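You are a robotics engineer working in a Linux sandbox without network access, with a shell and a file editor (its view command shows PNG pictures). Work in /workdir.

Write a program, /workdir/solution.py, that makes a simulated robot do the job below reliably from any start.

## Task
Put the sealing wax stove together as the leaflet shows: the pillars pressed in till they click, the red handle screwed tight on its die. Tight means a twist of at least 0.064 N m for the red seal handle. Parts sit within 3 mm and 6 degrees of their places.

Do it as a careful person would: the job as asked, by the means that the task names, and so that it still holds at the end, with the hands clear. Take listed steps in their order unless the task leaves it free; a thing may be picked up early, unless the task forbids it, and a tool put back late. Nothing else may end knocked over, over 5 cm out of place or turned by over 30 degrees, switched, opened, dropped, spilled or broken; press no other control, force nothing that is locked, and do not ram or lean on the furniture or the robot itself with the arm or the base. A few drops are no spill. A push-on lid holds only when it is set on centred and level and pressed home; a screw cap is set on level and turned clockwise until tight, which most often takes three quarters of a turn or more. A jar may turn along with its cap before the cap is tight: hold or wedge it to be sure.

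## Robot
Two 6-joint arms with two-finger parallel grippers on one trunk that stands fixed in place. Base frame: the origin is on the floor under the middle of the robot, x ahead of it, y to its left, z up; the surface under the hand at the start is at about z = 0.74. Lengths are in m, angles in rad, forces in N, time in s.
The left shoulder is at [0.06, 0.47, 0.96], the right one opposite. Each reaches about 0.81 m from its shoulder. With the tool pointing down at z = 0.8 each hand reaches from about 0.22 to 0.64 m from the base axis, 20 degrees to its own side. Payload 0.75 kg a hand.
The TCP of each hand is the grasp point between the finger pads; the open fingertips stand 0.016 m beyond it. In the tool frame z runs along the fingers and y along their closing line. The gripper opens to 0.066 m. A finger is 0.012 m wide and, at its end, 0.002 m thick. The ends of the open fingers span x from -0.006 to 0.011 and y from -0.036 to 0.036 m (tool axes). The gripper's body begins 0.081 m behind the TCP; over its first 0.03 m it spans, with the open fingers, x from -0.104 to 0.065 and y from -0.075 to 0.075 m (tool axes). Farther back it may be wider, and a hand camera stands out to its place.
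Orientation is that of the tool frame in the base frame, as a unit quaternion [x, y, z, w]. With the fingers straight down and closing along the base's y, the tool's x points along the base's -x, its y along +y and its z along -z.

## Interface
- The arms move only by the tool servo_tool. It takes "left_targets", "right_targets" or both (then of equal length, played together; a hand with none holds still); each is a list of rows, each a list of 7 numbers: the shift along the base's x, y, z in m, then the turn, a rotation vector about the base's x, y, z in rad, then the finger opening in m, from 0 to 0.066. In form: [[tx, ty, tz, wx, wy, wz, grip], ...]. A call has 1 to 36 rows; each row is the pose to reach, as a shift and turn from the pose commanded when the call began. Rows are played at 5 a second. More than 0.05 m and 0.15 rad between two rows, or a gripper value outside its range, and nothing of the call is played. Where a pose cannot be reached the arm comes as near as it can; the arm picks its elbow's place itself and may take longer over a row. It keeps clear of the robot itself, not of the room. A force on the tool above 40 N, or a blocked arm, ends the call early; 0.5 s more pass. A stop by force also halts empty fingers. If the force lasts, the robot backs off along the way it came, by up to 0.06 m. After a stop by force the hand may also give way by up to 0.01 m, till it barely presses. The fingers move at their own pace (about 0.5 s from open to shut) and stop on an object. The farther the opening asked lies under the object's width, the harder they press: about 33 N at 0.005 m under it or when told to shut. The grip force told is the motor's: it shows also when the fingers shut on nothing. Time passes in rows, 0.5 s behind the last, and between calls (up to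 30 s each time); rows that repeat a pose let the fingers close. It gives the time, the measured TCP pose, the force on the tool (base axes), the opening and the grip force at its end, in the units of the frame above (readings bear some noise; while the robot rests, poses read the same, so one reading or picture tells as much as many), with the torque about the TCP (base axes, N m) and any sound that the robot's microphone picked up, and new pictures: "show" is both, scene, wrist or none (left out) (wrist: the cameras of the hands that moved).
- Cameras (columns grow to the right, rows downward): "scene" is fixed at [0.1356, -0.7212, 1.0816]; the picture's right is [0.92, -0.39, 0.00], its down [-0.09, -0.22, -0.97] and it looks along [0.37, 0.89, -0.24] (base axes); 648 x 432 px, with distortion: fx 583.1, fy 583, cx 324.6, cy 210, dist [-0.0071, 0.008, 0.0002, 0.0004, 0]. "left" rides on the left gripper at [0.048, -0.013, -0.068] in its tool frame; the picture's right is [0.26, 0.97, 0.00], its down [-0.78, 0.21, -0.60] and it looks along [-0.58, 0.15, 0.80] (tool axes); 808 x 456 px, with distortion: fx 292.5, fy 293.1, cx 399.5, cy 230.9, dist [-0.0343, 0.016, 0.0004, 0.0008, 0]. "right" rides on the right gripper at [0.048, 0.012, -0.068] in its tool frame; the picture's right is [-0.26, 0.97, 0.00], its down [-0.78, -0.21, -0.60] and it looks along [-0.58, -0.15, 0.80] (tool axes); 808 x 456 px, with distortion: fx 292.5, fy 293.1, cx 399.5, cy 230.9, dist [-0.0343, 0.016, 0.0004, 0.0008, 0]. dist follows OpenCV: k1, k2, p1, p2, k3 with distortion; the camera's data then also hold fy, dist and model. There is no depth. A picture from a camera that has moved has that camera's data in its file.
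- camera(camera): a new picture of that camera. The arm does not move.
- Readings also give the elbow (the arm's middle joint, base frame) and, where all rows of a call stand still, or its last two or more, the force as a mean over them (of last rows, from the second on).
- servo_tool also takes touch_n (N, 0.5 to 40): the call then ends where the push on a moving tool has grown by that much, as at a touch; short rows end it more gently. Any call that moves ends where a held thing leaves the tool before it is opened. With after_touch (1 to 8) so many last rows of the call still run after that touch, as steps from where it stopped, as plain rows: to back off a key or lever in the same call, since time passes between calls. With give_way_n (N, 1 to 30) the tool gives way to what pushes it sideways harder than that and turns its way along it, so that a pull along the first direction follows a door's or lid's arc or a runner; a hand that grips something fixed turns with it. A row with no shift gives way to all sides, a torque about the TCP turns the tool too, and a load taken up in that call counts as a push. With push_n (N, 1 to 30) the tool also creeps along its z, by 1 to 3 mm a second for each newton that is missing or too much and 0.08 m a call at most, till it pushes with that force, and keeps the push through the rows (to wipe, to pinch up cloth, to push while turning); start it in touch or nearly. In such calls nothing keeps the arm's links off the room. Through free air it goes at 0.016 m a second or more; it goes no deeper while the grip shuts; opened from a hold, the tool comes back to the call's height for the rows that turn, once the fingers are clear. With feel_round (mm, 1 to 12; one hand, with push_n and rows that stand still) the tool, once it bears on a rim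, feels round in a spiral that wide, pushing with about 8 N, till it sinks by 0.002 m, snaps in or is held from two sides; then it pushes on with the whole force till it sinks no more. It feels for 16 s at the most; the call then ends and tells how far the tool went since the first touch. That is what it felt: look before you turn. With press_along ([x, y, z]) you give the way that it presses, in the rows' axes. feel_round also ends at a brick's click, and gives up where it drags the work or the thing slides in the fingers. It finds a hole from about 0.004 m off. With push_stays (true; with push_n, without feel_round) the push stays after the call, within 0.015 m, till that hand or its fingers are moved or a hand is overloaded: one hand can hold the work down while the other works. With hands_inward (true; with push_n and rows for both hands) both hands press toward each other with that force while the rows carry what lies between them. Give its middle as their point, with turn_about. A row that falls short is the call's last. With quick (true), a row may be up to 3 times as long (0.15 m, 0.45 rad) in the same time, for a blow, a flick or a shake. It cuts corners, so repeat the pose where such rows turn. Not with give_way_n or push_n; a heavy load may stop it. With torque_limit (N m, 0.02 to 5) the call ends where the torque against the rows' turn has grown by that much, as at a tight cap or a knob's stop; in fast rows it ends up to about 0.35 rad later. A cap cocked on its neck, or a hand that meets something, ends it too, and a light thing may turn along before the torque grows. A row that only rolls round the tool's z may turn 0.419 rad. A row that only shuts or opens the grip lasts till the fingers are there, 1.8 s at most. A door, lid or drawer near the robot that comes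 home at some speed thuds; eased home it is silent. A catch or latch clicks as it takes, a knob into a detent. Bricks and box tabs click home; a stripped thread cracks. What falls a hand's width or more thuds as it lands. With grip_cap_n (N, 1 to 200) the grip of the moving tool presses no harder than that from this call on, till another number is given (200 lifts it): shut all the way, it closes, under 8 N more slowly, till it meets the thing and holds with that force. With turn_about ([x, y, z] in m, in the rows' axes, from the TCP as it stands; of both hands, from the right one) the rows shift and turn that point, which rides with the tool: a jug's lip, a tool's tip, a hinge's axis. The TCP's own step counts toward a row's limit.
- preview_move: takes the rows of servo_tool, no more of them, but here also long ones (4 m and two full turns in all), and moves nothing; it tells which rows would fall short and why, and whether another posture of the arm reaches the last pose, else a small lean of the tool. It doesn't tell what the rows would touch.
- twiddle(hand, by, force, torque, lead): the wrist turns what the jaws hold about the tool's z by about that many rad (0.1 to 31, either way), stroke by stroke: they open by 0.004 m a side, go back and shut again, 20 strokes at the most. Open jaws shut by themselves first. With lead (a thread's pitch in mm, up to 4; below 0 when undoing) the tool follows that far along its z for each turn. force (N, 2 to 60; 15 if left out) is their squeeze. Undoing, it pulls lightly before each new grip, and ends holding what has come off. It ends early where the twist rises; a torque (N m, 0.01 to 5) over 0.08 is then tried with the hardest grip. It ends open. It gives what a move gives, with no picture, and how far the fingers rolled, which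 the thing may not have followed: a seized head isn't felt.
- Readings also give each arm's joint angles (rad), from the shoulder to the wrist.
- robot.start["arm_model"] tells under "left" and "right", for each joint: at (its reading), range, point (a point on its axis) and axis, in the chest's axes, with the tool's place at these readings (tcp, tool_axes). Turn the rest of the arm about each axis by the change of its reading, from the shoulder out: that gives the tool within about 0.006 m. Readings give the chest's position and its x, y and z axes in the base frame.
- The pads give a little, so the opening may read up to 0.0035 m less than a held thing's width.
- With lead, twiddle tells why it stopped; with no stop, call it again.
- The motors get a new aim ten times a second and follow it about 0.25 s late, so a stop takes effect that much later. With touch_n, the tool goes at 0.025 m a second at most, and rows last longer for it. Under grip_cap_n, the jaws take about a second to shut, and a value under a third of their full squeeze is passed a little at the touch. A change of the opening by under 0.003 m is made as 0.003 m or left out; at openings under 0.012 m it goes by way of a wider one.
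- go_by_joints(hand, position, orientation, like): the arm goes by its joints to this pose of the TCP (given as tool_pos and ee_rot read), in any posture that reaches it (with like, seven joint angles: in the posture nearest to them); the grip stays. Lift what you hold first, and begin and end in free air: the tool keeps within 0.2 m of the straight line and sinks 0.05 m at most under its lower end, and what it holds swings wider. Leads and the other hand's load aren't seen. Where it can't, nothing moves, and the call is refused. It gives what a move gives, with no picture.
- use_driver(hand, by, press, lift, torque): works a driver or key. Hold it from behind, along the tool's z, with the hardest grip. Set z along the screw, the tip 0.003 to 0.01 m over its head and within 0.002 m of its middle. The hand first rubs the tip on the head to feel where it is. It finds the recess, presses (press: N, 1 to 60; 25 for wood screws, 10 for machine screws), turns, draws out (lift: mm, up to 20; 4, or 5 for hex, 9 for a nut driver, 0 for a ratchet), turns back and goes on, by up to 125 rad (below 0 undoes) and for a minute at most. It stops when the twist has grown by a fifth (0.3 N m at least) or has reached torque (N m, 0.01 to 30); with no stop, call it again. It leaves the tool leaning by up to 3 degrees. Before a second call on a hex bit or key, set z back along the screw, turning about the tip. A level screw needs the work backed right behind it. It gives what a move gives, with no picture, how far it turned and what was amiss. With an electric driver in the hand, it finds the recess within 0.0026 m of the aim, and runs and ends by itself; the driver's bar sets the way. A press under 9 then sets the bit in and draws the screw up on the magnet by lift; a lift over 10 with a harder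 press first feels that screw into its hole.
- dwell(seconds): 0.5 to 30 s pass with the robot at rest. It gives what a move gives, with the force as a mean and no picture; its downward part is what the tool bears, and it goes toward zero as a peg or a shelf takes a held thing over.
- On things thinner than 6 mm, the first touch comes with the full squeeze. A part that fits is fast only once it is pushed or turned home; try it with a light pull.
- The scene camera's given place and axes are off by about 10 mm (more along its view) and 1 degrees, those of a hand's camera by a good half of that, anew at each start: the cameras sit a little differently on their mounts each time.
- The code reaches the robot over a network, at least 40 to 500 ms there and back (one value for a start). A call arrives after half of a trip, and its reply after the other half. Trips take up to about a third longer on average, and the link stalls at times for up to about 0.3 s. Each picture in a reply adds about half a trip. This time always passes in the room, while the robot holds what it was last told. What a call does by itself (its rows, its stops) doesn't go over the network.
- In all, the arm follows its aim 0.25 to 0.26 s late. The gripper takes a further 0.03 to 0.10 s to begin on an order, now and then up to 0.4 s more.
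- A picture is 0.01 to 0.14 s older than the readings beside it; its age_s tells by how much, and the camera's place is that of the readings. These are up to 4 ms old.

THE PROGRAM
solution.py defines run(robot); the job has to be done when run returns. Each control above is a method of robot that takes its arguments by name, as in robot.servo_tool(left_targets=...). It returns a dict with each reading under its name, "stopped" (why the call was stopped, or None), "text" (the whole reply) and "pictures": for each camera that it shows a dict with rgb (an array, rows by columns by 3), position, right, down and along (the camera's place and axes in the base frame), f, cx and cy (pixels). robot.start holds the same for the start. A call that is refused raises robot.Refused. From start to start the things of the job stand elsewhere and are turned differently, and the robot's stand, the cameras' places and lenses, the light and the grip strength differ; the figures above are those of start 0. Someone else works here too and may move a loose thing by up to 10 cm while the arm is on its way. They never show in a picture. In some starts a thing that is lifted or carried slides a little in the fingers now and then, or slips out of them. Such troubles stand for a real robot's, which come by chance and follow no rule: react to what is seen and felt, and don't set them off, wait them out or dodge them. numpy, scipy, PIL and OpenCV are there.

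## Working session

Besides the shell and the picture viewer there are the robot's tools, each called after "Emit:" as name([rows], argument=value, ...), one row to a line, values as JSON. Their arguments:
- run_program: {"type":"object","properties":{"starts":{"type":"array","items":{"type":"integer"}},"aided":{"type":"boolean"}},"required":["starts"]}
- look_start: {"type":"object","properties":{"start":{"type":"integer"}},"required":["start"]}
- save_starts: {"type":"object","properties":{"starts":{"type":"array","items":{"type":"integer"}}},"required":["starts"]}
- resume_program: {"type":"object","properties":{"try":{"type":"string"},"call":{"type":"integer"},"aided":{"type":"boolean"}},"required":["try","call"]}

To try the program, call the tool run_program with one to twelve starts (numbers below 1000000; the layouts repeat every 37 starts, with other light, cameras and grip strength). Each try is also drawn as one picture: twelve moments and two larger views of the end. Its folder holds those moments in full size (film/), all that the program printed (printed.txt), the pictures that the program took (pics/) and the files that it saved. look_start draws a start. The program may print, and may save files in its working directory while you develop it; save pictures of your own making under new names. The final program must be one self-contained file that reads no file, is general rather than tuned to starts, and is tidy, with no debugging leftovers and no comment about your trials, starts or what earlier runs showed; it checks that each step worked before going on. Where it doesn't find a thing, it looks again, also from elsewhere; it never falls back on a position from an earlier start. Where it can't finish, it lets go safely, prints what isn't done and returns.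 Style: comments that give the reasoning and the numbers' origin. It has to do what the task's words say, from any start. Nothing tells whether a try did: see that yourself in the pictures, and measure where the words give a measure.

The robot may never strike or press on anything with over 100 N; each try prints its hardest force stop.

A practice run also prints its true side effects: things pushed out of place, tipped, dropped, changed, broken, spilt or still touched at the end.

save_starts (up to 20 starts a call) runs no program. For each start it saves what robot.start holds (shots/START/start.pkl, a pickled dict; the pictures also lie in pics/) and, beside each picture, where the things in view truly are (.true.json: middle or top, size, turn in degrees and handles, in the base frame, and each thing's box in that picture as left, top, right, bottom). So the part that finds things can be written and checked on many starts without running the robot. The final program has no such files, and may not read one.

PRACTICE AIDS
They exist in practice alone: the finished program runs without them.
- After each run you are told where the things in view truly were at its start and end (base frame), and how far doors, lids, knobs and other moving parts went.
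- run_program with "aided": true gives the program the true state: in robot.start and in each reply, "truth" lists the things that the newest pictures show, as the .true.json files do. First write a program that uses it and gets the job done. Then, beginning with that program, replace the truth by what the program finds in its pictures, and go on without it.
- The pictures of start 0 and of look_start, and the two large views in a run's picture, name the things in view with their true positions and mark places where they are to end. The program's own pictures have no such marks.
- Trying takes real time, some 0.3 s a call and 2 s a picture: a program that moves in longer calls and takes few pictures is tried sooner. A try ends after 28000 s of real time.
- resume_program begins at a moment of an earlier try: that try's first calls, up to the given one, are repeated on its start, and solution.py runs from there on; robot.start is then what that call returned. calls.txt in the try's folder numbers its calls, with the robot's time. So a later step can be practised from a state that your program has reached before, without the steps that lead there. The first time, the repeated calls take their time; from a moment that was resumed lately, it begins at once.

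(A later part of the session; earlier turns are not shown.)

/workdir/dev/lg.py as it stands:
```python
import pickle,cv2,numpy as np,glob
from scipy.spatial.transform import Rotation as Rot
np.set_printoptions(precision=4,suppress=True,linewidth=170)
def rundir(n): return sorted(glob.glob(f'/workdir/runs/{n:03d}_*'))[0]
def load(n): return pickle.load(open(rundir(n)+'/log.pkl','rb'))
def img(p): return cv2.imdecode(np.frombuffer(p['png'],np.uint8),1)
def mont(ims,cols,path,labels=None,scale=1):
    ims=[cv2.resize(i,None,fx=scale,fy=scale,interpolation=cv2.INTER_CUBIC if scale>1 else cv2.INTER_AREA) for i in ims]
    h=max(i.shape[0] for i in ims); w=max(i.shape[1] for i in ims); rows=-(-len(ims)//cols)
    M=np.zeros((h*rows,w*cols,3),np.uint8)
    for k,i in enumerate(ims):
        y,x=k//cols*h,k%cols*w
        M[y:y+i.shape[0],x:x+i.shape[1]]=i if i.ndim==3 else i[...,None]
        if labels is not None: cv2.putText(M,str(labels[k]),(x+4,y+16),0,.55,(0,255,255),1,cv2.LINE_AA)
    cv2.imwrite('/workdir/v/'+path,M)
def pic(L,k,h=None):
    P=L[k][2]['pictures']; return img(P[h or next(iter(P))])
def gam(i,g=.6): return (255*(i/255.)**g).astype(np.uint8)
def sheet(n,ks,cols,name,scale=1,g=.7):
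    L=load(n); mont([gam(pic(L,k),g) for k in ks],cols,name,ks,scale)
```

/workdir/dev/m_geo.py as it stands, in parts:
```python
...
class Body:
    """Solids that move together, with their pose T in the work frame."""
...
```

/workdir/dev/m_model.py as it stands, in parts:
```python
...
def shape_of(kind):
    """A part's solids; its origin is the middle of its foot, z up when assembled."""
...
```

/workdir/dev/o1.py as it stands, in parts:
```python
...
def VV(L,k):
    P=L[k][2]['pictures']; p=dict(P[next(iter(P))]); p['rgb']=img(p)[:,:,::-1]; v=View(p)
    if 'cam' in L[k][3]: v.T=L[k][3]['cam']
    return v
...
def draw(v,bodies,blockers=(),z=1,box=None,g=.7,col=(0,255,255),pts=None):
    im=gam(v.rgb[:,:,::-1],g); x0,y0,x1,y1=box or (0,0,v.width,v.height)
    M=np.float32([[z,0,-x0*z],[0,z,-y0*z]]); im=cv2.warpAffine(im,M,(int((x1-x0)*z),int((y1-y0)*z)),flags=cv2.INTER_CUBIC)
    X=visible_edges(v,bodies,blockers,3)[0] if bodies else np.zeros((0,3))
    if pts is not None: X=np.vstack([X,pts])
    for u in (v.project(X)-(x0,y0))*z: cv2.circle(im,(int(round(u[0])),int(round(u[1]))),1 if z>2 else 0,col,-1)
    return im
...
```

```bash
cd /workdir; cat runs/007_start2/printed.txt | cut -c1-230 | sed 's/  */ /g' | head -170
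```

```text
mount 0.9431423429360387 [ 41.07 -3.9 -59.01]
mount 0.9289926691169422 [ 49.05 12.31 -71.56]
 1 swing t3.0 off [ 0.11 -0.03 -0.45 -0.24 0.05 0.19] lag [ 2 22 -2 1 7 1] F [7. 7.3 1.5] g 0.0661 
 2 swing t4.5 off [-0.85 -0.96 0.25 0.16 0.27 -0.01] lag [-4 7 -6 3 13 -5] F [ 0.5 -1.9 4.8] g 0.0661 
 3 look left 774 0.78 innov [ 0.31 2.39 -0.92 0.13 0.89 -0.95] err [ 0.31 2.39 -0.92 0.13 0.89 -0.95]
 4 t7.7 off [-0.08 0.04 -1.89 -0.07 -0.02 0.12] lag [-1 8 1 -3 -1 1] F [ 1.1 -0.8 3.8] g 0.03 
 5 look left 504 0.71 innov [-0.5 -0.65 0.14 0.07 -0.14 -0.15] err [ 0.08 2.15 -1.27 0.36 0.62 -0.83]
 6 t9.9 off [ 0.14 -1.21 2.31 0.02 -0.17 0.02] lag [ -5 4 -1 9 5 -11] F [ 1.7 -0.8 3.3] g 0.03 
 7 t11.1 off [-0.56 -1.01 0.72 0.05 -0.04 0.04] lag [ -5 4 2 8 5 -11] F [-0.9 -0.4 4.4] g 0.03 
 8 shut t12.5 off [-0.56 -0.8 0.61 0.16 -0.07 0.06] lag [ 0 19 7 5 1 -5] F [-0.3 0.31 0.31] g 0.0106 
 9 t13.6 off [-0.38 0.1 -0.61 0.04 -0.03 0.02] lag [-2 33 16 6 -6 -6] F [ 1.5 -2.9 -8.5] g 0.0106 
 10 t15.2 off [-0.75 0.87 -2.12 0.14 0.2 0.09] lag [ 0 34 19 4 -6 -6] F [ 1.4 0.2 -8.2] g 0.0106 
 11 t18.0 off [-1.78 0.73 1.59 0.02 -0.08 -0.15] lag [ 0 -2 17 3 -2 -1] F [ 1.8 -2.5 4.3] g 0.0106 
 12 look left 426 0.81 innov [-0.11 0.21 -0.04 -0.04 0.09 -0.06] err [ 0.45 2.9 -1.75 0.39 0.71 -0.97]
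 part 110 0.82 moved [-0.34 0.16 0.33 0.19 -0.71 0.02] foot [19.29 30.22 31.86] axis [-0.7 -0.17] [('s pillar', array([19., 30., 62.]), 1, 76.0)]
 13 t19.6 off [-0.64 1.69 -1.27 0.19 0.03 -0.25] lag [ 0 0 30 3 -6 1] F [-13.6 11.5 1.6] g 0.0106 
 14 look left 383 0.83 innov [-0.03 -0.28 0.09 -0. -0.05 -0. ] err [ 0.4 2.62 -1.61 0.37 0.66 -0.97]
 part 110 0.75 moved [-0.11 0.01 0.07 0.01 -0.03 0.01] foot [20.25 30.58 19.9 ] axis [-0.05 -0.2 ] [('s pillar', array([20., 30., 50.]), 0, 76.0)]
 15 direct t21.3 off [-0.42 -0.5 -0.31 -0.19 -0. -0.05] lag [ -1 1 29 0 -10 4] F [-14.5 11.9 1. ] g 0.0106 
 16 direct t22.5 off [ 1.78 -0.72 4.36 0.12 -0.26 -0.24] lag [ 0 12 11 1 8 5] F [-13.3 12.2 -0.4] g 0.0106 
 17 direct t23.6 off [ 0.89 1.03 -1.42 -0.23 -0.11 -0.04] lag [ 5 1 17 -1 -9 7] F [-0.5 0.9 2.5] g 0.0106 
 18 direct t24.8 off [ 0.19 0.42 0.19 -0.01 0.17 -0.05] lag [ 3 16 18 -7 2 6] F [-10.3 9.6 -1. ] g 0.0106 
 19 direct t26.0 off [ 0.71 -0.22 0.77 0.24 -0.16 0.02] lag [-2 44 5 4 5 -4] F [ 9.9 -8.8 -7. ] g 0.0106 
 20 direct t27.2 off [ 0.81 -0.23 1.27 0.13 -0.12 0. ] lag [-1 44 5 7 5 -4] F [ 8.5 -9.2 -6.1] g 0.0106 
 21 direct t28.3 off [ 0.76 -1.07 2.67 -0.23 -0.11 -0.04] lag [ 1 41 7 1 3 1] F [ 18.4 -16.5 -5.7] g 0.0106 
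 22 direct t29.5 off [ 1.06 0.65 -0.53 0.21 -0.29 -0.11] lag [ 0 9 10 3 -3 2] F [ 4.1 -3.6 3.2] g 0.0106 
 23 dither t32.5 off [ 0.25 -0.38 -0.91 -0.04 0.06 -0.04] lag [ 0 26 12 -2 0 2] F [ 2.8 -3.1 -2.1] g 0.0103 
 24 dither t35.5 off [ 0.15 0.02 -1.01 -0.06 0.07 0.07] lag [ 1 28 11 -4 -1 2] F [ 6.6 -5.5 -2.4] g 0.0103 
 25 dither t38.5 off [ 0.49 -0.33 -0.71 0.08 0.02 -0.13] lag [ 0 26 9 0 3 2] F [-2.2 2. -2.1] g 0.0103 
 26 dither t41.4 off [-1.22 0.17 -0.5 -0.09 0.32 0.04] lag [ 0 25 13 -6 3 4] F [-2.2 1.7 -1.7] g 0.0103 
 27 dither t44.4 off [-0.85 1.3 -1.91 0.17 -0.01 0. ] lag [ 0 20 26 3 -7 -1] F [-5.2 4.6 -2.9] g 0.0103 
 28 dither t47.5 off [ 1.66 -1.83 1.18 -0.44 0.09 0.13] lag [ 1 26 11 -5 -2 1] F [ 0.6 -0.4 -1.2] g 0.0103 
 29 dither t50.5 off [-0. -0.17 -1.81 -0.04 0.06 -0.03] lag [ 0 26 15 -2 -3 1] F [ 0.8 0.3 -3.2] g 0.0106 
 30 dither t53.5 off [ 2.02 -1.79 4.86 -0.33 -0.33 0.04] lag [ 0 24 3 -2 2 1] F [ 6.5 -5.1 -0.5] g 0.0106 
 31 peck t55.5 off [ 0. -0. 0. 0. 0. 0.] lag [ 0 9 4 0 7 -1] F [-5.3 4.8 3.5] g 0.0106 
 foot off [-0.63 0.56 -6.17] axis [ 0.32 -0.3 ] []
 32 push_n t59.2 off [-0. -0. 0. 0. 0. 0.] lag [ 0 46 -6 1 -72 -3] F [-6.11 5.29 15.14] g 0.0053 
 foot off [ 9.25 -8.29 -21.2 ] axis [-1.86 1.61] []
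 33 look left 392 0.70 innov [ 0.05 0.19 0.29 0.02 -0.08 -0.08] err [ 0.55 2.95 -1.43 0.44 0.53 -1. ]
 part 89 0.26 moved [-0.76 0.13 0.04 0.12 1.27 0.04] foot [28.69 21.13 -2.84] axis [-0.67 1.47] [('s pillar', array([19., 31., 41.]), 6, 79.0)]
 34 relax t61.1 off [ 0. -0. 0. 0. 0. 0.] lag [ 1 22 9 -3 -41 4] F [-7.4 5.3 -0.3] g 0.0046 
 foot off [ 16.18 -15.16 -15.44] axis [-2.63 3.29] []
 35 open t63.0 off [0. 0. 0. 0. 0. 0.] lag [ 1 22 6 -2 -45 3] F [-7.52 6.68 0.5 ] g 0.0243 
 36 t64.5 off [ 8.91 -7.16 7.99 -2.03 -2.41 -0.08] lag [ 1 46 2 -2 -41 4] F [ 1.4 -2.1 -5.7] g 0.0243 
 37 look left 247 0.91 innov [-0.2 -0.04 0.09 -0.02 0.04 0.01] err [ 0.56 2.67 -1.7 0.49 0.51 -0.99]
[(array([-80., 210., 33.]), 0), (array([-80., 270., 33.]), 0), (array([21., 29., 41.]), 0), (array([-10., 270., 33.]), 0)]
 38 swing t66.4 off [ 2.65 -1.29 4.48 -0.26 -0.37 0.13] lag [-1 41 -4 5 5 -5] F [ 14.4 -11.2 -2.3] g 0.0243 
 39 t69.0 off [ 1.88 -1.47 1.04 -0.04 -0.23 -0.02] lag [-3 3 1 1 1 -2] F [ 1.4 -1.6 4.2] g 0.0304 
 40 look left 645 0.67 innov [-0.27 -0.43 -0.26 0.01 0.1 -0.03] err [ 0.08 2.5 -1.33 0.43 0.7 -0.75]
 41 t71.2 off [ 0.14 -0.43 -0. 0.12 -0.21 0.01] lag [ -4 2 5 16 -3 -17] F [ 2. -1.4 3.6] g 0.0304 
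 42 shut t72.6 off [ 0.55 -0.21 0.09 0.24 -0.36 -0.18] lag [ 0 16 7 7 -2 -2] F [ 1.7 -0.58 0.1 ] g 0.0103 
 43 t73.8 off [-0.52 0.15 0.6 0.01 -0.17 -0.14] lag [-2 28 14 6 -4 -3] F [ 2.1 -1.8 -8.6] g 0.0103 
 44 t75.3 off [-1.61 0.81 -1.37 0.09 0.21 0.15] lag [-1 28 17 5 -2 -7] F [ 1.5 0. -8. ] g 0.0103 
 45 t78.0 off [-1.47 0.37 1.28 0.07 0.28 -0.29] lag [ 2 -2 11 -4 6 8] F [-0.6 0.9 2.7] g 0.0103 
 46 look left 372 0.74 innov [ 0.01 0.14 0.22 0.01 -0.01 0.06] err [ 0.21 2.85 -1.33 0.4 0.67 -0.83]
 part 106 0.82 moved [-0.57 0.43 0.27 0.05 -0.7 0. ] foot [19.23 72.02 31.75] axis [-0.43 -0.12] [('s pillar', array([19., 72., 61.]), 0, 91.0)]
 47 t79.7 off [-1.65 0.94 -2.59 0.22 0.41 0.1 ] lag [-2 3 18 3 3 -4] F [-12.5 9.3 1.6] g 0.0103 
 48 look left 348 0.73 innov [ 0.15 0.11 -0.01 0.03 -0.03 0.01] err [ 0.34 2.95 -1.3 0.41 0.64 -0.82]
 part 106 0.67 moved [-0.09 0.09 0.09 -0.06 -0.17 -0.01] foot [19.28 72.24 18.51] axis [ 0.21 -0.19] [('s pillar', array([20., 72., 48.]), 1, 91.0)]
 49 touch t81.9 off [ 0. 0. -0. 0. 0. 0.] lag [-4 10 6 6 10 -8] F [-6.5 5.3 3.8] g 0.0106 
 foot off [ 0.29 0.06 -5.16] axis [ 0.5 -0.4] []
 50 feel t99.5 off [-0. 0. -0. 0. 0. 0.] lag [ -5 -9 67 12 -79 -31] F [ 1.03 -0.43 10.72] g 0.0106 
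 foot off [ 1. -1.09 -9.04] axis [-1.44 1.35] ['the left tool went since the first touch: [-0.0009, 0.0008, -0.0023]']
 51 look left 328 0.70 innov [-0.32 0.43 -0.11 0.1 0.08 0.03] err [ 0.07 3.44 -1.52 0.55 0.69 -0.77]
 part 104 0.26 moved [ 0.02 -0.02 0.46 -0.39 -0.91 0.01] foot [22.19 70.15 9.27] axis [-2.27 1.64] [('s pillar', array([21., 71., 41.]), 0, 98.0)]
 52 relax t101.2 off [-0. 0. 0. 0. 0. 0.] lag [ 1 20 6 4 -26 15] F [-3.3 3.6 -3.7] g 0.0106 
 foot off [ 8.22 -5.01 -4.08] axis [-4.01 2.47] []
 53 open t102.8 off [ 0. -0. 0. 0. 0. 0.] lag [ -1 21 -2 2 -30 16] F [-2.01 2.05 -3.28] g 0.0243 
 54 t104.3 off [10.5 -9.67 15.77 -2.25 -3.01 -0.82] lag [ 0 37 -12 -3 -35 16] F [ 0.7 -0.1 -7.6] g 0.0243 
 55 look left 319 0.50 innov [ 0.37 0.89 -0.14 0.06 -0.07 -0.02] err [ 0.61 4.06 -2.04 0.67 0.57 -0.83]
[(array([26., 68., 41.]), 0), (array([-80., 270., 33.]), 0), (array([25., 26., 41.]), 0), (array([-10., 270., 33.]), 0)]
 56 swing t106.1 off [ 2.23 0.05 2.04 0.01 -0.31 0.16] lag [ 0 36 0 10 3 -7] F [ 12.6 -10.1 -2.3] g 0.0243 
 57 t108.7 off [ 2.87 1.19 -0.84 0.03 -0.08 0.09] lag [ 3 7 -2 -2 1 4] F [ 1.4 -0.1 4.7] g 0.0304 
 58 look left 343 0.76 innov [-0.34 -0.62 -0.08 -0.1 -0.01 0.01] err [-0.4 1.98 -1.43 0.22 0.69 -0.74]
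 59 t110.9 off [ 0.25 -0.18 -0.27 -0.05 -0.23 0.25] lag [ 0 3 6 5 -6 -10] F [ 1.9 -0.9 3.9] g 0.0304 
 60 shut t112.3 off [ 0.06 -0.58 -0.47 -0.05 -0.23 0.25] lag [-1 17 6 3 -2 -4] F [ 3.91 -1.51 0.44] g 0.0103 
 61 t113.7 off [-1.09 -0.9 -0.28 -0.25 0.04 0.19] lag [-2 30 11 -2 -5 -3] F [ 5.4 -2.4 -8. ] g 0.0103 
 62 t115.3 off [-3.61 0.77 -2.82 0.14 0.48 0.07] lag [-2 29 19 0 -3 -6] F [ 0.7 0.4 -8.2] g 0.0103 
 63 t118.4 off [-3.81 -2.03 -1.07 0.15 0.37 -0.09] lag [-5 4 7 1 4 -7] F [ 1.7 -2.2 3.3] g 0.0103 
 64 look left 440 0.13 innov [ 0. 0. 0. 0. -0. 0.] err [ 0.43 2.98 -1.45 0.43 0.6 -0.87]
 part 101 0.81 moved [-0.27 0.14 0.26 -0.28 -0.42 0.02] foot [-25.05 27.04 29.19] axis [-0.05 0.13] [('s pillar', array([-25., 27., 59.]), 0, 67.0)]
 65 t120.1 off [-3.78 0.22 -2.77 0.36 0.26 -0.02] lag [ -6 3 21 6 -1 -10] F [-8.2 7.7 3.4] g 0.0103 
 66 look left 382 0.09 innov [ 0. 0. 0. 0. -0. 0.] err [ 0.43 3. -1.42 0.43 0.61 -0.86]
 part 101 0.71 moved [ 0. 0.02 -0. 0.07 0.05 -0. ] foot [-24.96 29.49 18.25] axis [ 0.32 -0.42] [('s pillar', array([-24., 29., 48.]), 1, 67.0)]
 67 touch t122.5 off [-0. 0. -0. 0. 0. 0.] lag [-6 1 3 4 14 -5] F [-9.5 8.4 8.5] g 0.0106 
 foot off [-0.61 -1.56 0.04] axis [ 0.24 -0.31] []
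 68 spiral t128.3 off [ 0. 0. -0. 0. 0. 0.] lag [ 0 15 10 -5 -3 5] F [ 3.8 -1.9 1.7] g 0.0106 
 foot off [-0.95 -0.52 0.01] axis [0.14 0.11] []
 69 press 10 t131.3 off [0. 0. 0. 0. 0. 0.] lag [ 0 -19 -11 -5 -5 7] F [-5.17 4.73 16.24] g 0.0103 
 foot off [-1.65 0.53 -7.63] axis [ 0.49 -0.29] []
 70 press 20 t133.7 off [0. 0. 0. 0. 0. 0.] lag [ -1 -17 -13 1 -5 -4] F [-0.38 0.48 15.2 ] g 0.0106 
 foot off [ -9.31 7.47 -16.17] axis [ 2.03 -1.81] []
 71 look left 337 0.09 innov [ 0. 0. 0. 0. -0. 0.] err [ 0.41 2.95 -1.29 0.39 0.63 -0.87]
 part 106 0.07 moved [ 0.37 -0.25 0.06 -1.42 -0.52 0.02] foot [-29.63 35.38 1.8 ] axis [ 1.52 -0.4 ] [('s pillar', array([-39., 45., 41.]), 45, 57.0)]
 72 relax t135.3 off [ 0. -0. -0. 0. 0. 0.] lag [ 0 21 2 3 8 -3] F [-8.4 8.5 -0.8] g 0.0103 
 foot off [ -8.38 6.06 -14.59] axis [ 1.58 -0.54] []
 73 open t137.1 off [-0. -0. 0. 0. 0. 0.] lag [ 0 20 5 1 4 -2] F [-0.39 0.02 0.38] g 0.0243 
 74 t138.7 off [-0.99 0.57 -1.91 0.5 0.45 0.1 ] lag [-1 44 5 3 10 -6] F [ 0.8 -0.7 -7.6] g 0.0243 
 75 look left 409 0.19 innov [ 0. 0. 0. 0. -0. 0.] err [ 0.32 2.82 -1.3 0.36 0.67 -0.93]
[(array([26., 68., 41.]), 0), (array([-80., 270., 33.]), 0), (array([25., 26., 41.]), 0), (array([-56., 42., 18.]), 123)]
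 76 swing t140.4 off [ 1.62 -0.98 2.57 -0.13 -0.18 0.07] lag [ 0 37 -3 3 5 -4] F [ 12.2 -10.9 -3. ] g 0.0243 
 77 t143.2 off [ 0.18 0.27 0.12 -0.05 -0.09 -0.22] lag [ 2 2 4 85 -2 -80] F [ 1. -1.6 5.1] g 0.0304 
 78 look left 513 0.72 innov [-0.05 -0.32 0.03 0.02 0.12 -0. ] err [ 0.27 2.55 -1.95 0.7 0.63 -0.55]
 79 t145.5 off [ 0.16 0.11 -0.02 0.13 0.21 -0.05] lag [ 2 2 0 3 7 -1] F [-1. -1. 5.3] g 0.0304 
 80 shut t146.9 off [-0.06 0.17 -0.32 0.26 0.3 -0.03] lag [ -1 14 4 -11 3 9] F [-1.06 0.99 0.37] g 0.0103 
 81 t148.2 off [ 0.66 -1.08 -0.04 -0.08 0.02 -0. ] lag [-2 28 -1 3 2 -5] F [ 4.9 -2. -10.4] g 0.0103 
 82 t149.8 off [-2.38 1.28 -0.96 -0.14 0.3 -0.33] lag [ 5 21 16 -96 0 101] F [ 0.2 -1.3 -9.3] g 0.0103 
 83 t152.8 off [ 0.59 0.34 0.45 -0.01 0.18 0.05] lag [ 3 3 3 -9 7 7] F [ 1.4 -1.2 4.3] g 0.0103 
 84 look left 613 0.24 innov [ 0. 0. -0. -0. -0. -0.] err [ 0.8 3.33 -2.17 0.76 0.44 -0.63]
 part 118 0.68 moved [-0.33 0.18 0.09 0.15 -0.03 0.01] foot [-20.83 71.6 30.54] axis [ 0.14 -0.14] [('s pillar', array([-20., 71., 60.]), 0, 74.0)]
 85 t154.5 off [-0.11 0.73 -0.55 0.18 0.24 0.05] lag [ 2 4 4 -3 8 2] F [ 0.7 -0.2 3.2] g 0.0103 
 86 look left 632 0.28 innov [ 0. 0. -0. -0. -0. -0.] err [ 0.83 3.35 -2.16 0.76 0.43 -0.62]
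 part 118 0.72 moved [-0.01 0.02 0.01 0. -0. 0. ] foot [-21.27 71.87 20.47] axis [ 0.23 -0.18] [('s pillar', array([-20., 72., 50.]), 0, 74.0)]
 87 peck t156.8 off [ 0. -0. 0. 0. 0. 0.] lag [ 2 -3 4 -20 4 23] F [-3.1 2.6 7.7] g 0.0103 
 foot off [ 1.17 -1.31 -0.09] axis [-0.29 0.29] []
 88 look left 655 0.28 innov [ 0. 0. -0. -0. -0. -0.] err [ 0.84 3.34 -2.19 0.76 0.42 -0.62]
 part 117 0.63 moved [ 0.14 -0.13 0.04 1.28 1.4 0. ] foot [-20.54 70.34 18.04] axis [ 1.11 -0.99] [('s pillar', array([-19., 69., 48.]), 2, 72.0)]
 89 up t158.4 off [ 0. 0. -0. 0. 0. 0.] lag [ 2 32 8 -37 3 41] F [ 10.3 -10. -7.2] g 0.0103 
 foot off [-0.52 -0.17 5.29] axis [-0.01 0.15] []
 90 peck t160.2 off [0. 0. 0. 0. 0. 0.] lag [ 3 -5 12 -30 1 31] F [-8.1 6.7 9.6] g 0.0103 
 foot off [ 0.9 -1.21 0.05] axis [-0.3 0.43] []
 91 up t161.4 off [-0. -0. -0. 0. 0. 0.] lag [ 3 39 8 -25 -1 27] F [ 2.6 -2.2 -8.7] g 0.0103 
 foot off [ 0.03 -0.17 2.2 ] axis [0.1 0.02] []
 92 peck t163.2 off [0. 0. 0. 0. 0. 0.] lag [ 2 -2 4 -32 -3 32] F [0.1 0.8 7.7] g 0.0103 
 foot off [ 1.81 -2.31 0.03] axis [-0.46 0.61] []
 93 up t164.4 off [0. 0. 0. 0. 0. 0.] lag [ 2 38 6 -34 -2 34] F [ 6.7 -6.3 -7.9] g 0.0103 
 foot off [-0.5 -0.65 2.4 ] axis [0.14 0.13] []
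 94 peck t166.2 off [0. 0. 0. 0. 0. 0.] lag [ 2 -1 5 -41 -2 43] F [-3.5 2.3 9.3] g 0.0103 
 foot off [ 1.46 -2.6 -0.16] axis [-0.4 0.56] []
 95 up t167.3 off [0. 0. 0. 0. 0. 0.] lag [ 1 37 5 -9 -3 7] F [ 8.4 -7.2 -8.3] g 0.0103 
 foot off [ 0.11 -0.5 3.19] axis [0.01 0.12] []
 96 peck t169.1 off [0. 0. 0. 0. 0. 0.] lag [ 0 -3 5 3 6 -7] F [-5.3 6.3 10.1] g 0.0103 
 foot off [ 0.98 -0.82 -0.23] axis [-0.19 0.22] []
 97 up t170.3 off [0. 0. 0. 0. 0. 0.] lag [ 1 36 5 -6 2 3] F [ 7. -6.3 -8.7] g 0.0103 
 foot off [ 0. -0.2 4. ] axis [0.16 0.1 ] []
 98 press 10 t173.4 off [ 0. -0. -0. 0. 0. 0.] lag [ 1 -28 -13 -5 -23 2] F [ 2.48 -1.59 19.03] g 0.0103 
 foot off [ 1.73 -1.82 -1.65] axis [-0.29 0.37] []
 99 press 20 t176.2 off [0. 0. 0. 0. 0. 0.] lag [ 0 -32 -26 1 -17 -5] F [ 4.82 -3.48 21.86] g 0.0106 
 foot off [ -7.47 6.32 -16.86] axis [ 2.22 -1.91] []
100 look left 410 0.22 innov [ 0. 0. -0. -0. -0. -0.] err [ 0.9 3.38 -2.08 0.75 0.42 -0.61]
 part 120 0.07 moved [-0.17 0.16 -0.47 -0.31 1.33 0.05] foot [-29.45 77.29 0.74] axis [ 3.55 -1.6 ] [('s pillar', array([-33., 81., 47.]), 22, 63.0)]
101 relax t178.1 off [-0. 0. -0. 0. 0. 0.] lag [ 1 18 9 -5 3 6] F [-1.9 3.3 -0.5] g 0.0103 
 foot off [ -8.55 6.4 -16.76] axis [ 3.54 -1.63] []
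102 open t179.5 off [-0. -0. 0. 0. 0. 0.] lag [ 1 18 8 5 6 -7] F [-2.09 2.94 -1.28] g 0.0243 
103 t180.9 off [-0.39 -0.14 -2.46 0.24 0.22 0.13] lag [ -1 40 9 8 3 -12] F [ 0.7 0.2 -7.5] g 0.0243 
104 look left 526 0.37 innov [ 0. 0. -0. -0. -0. -0.] err [ 0.7 3.25 -2.14 0.73 0.47 -0.66]
[(array([26., 68., 41.]), 0), (array([-81., 77., 6.]), 90), (array([25., 26., 41.]), 0), (array([-74., 18., 6.]), 90)]
105 swing t182.5 off [ 2.7 -0.29 2.17 -0.31 -0.3 0.13] lag [ 3 32 0 -5 1 4] F [ 9.5 -7.1 -3.9] g 0.0243 
```

```bash
cd /workdir/dev; python - <<'E'
from o1 import *
L=load(7)
import re,collections
keys=collections.Counter()
for k,(n,kw,o,t) in enumerate(L):
    for a in o: keys[a]+=1
    for l in o['text'].split('\n'):
        if not re.match(r'(time|left_|right_|chest|left joints|right joints|taken)',l): print(k,l[:200])
print([k for k,c in keys.items() if c<30])
ims=[]
for k in (14,33,48,51,86,37):
    v=VV(L,k); t=L[k][3]
    B=[Body('p',shape_of('pillar'),t['part'])] if 'part' in t else []
    ims.append(draw(v,B,(),1.6,(280,0,580,300)))
mont(ims,3,'a.png')
E
```

```text
50 the left tool went since the first touch: [-0.0009, 0.0008, -0.0023]
['arm_model', 'taken', 'left_mean force', 'right_mean force', 'the left tool went since the first touch']
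```

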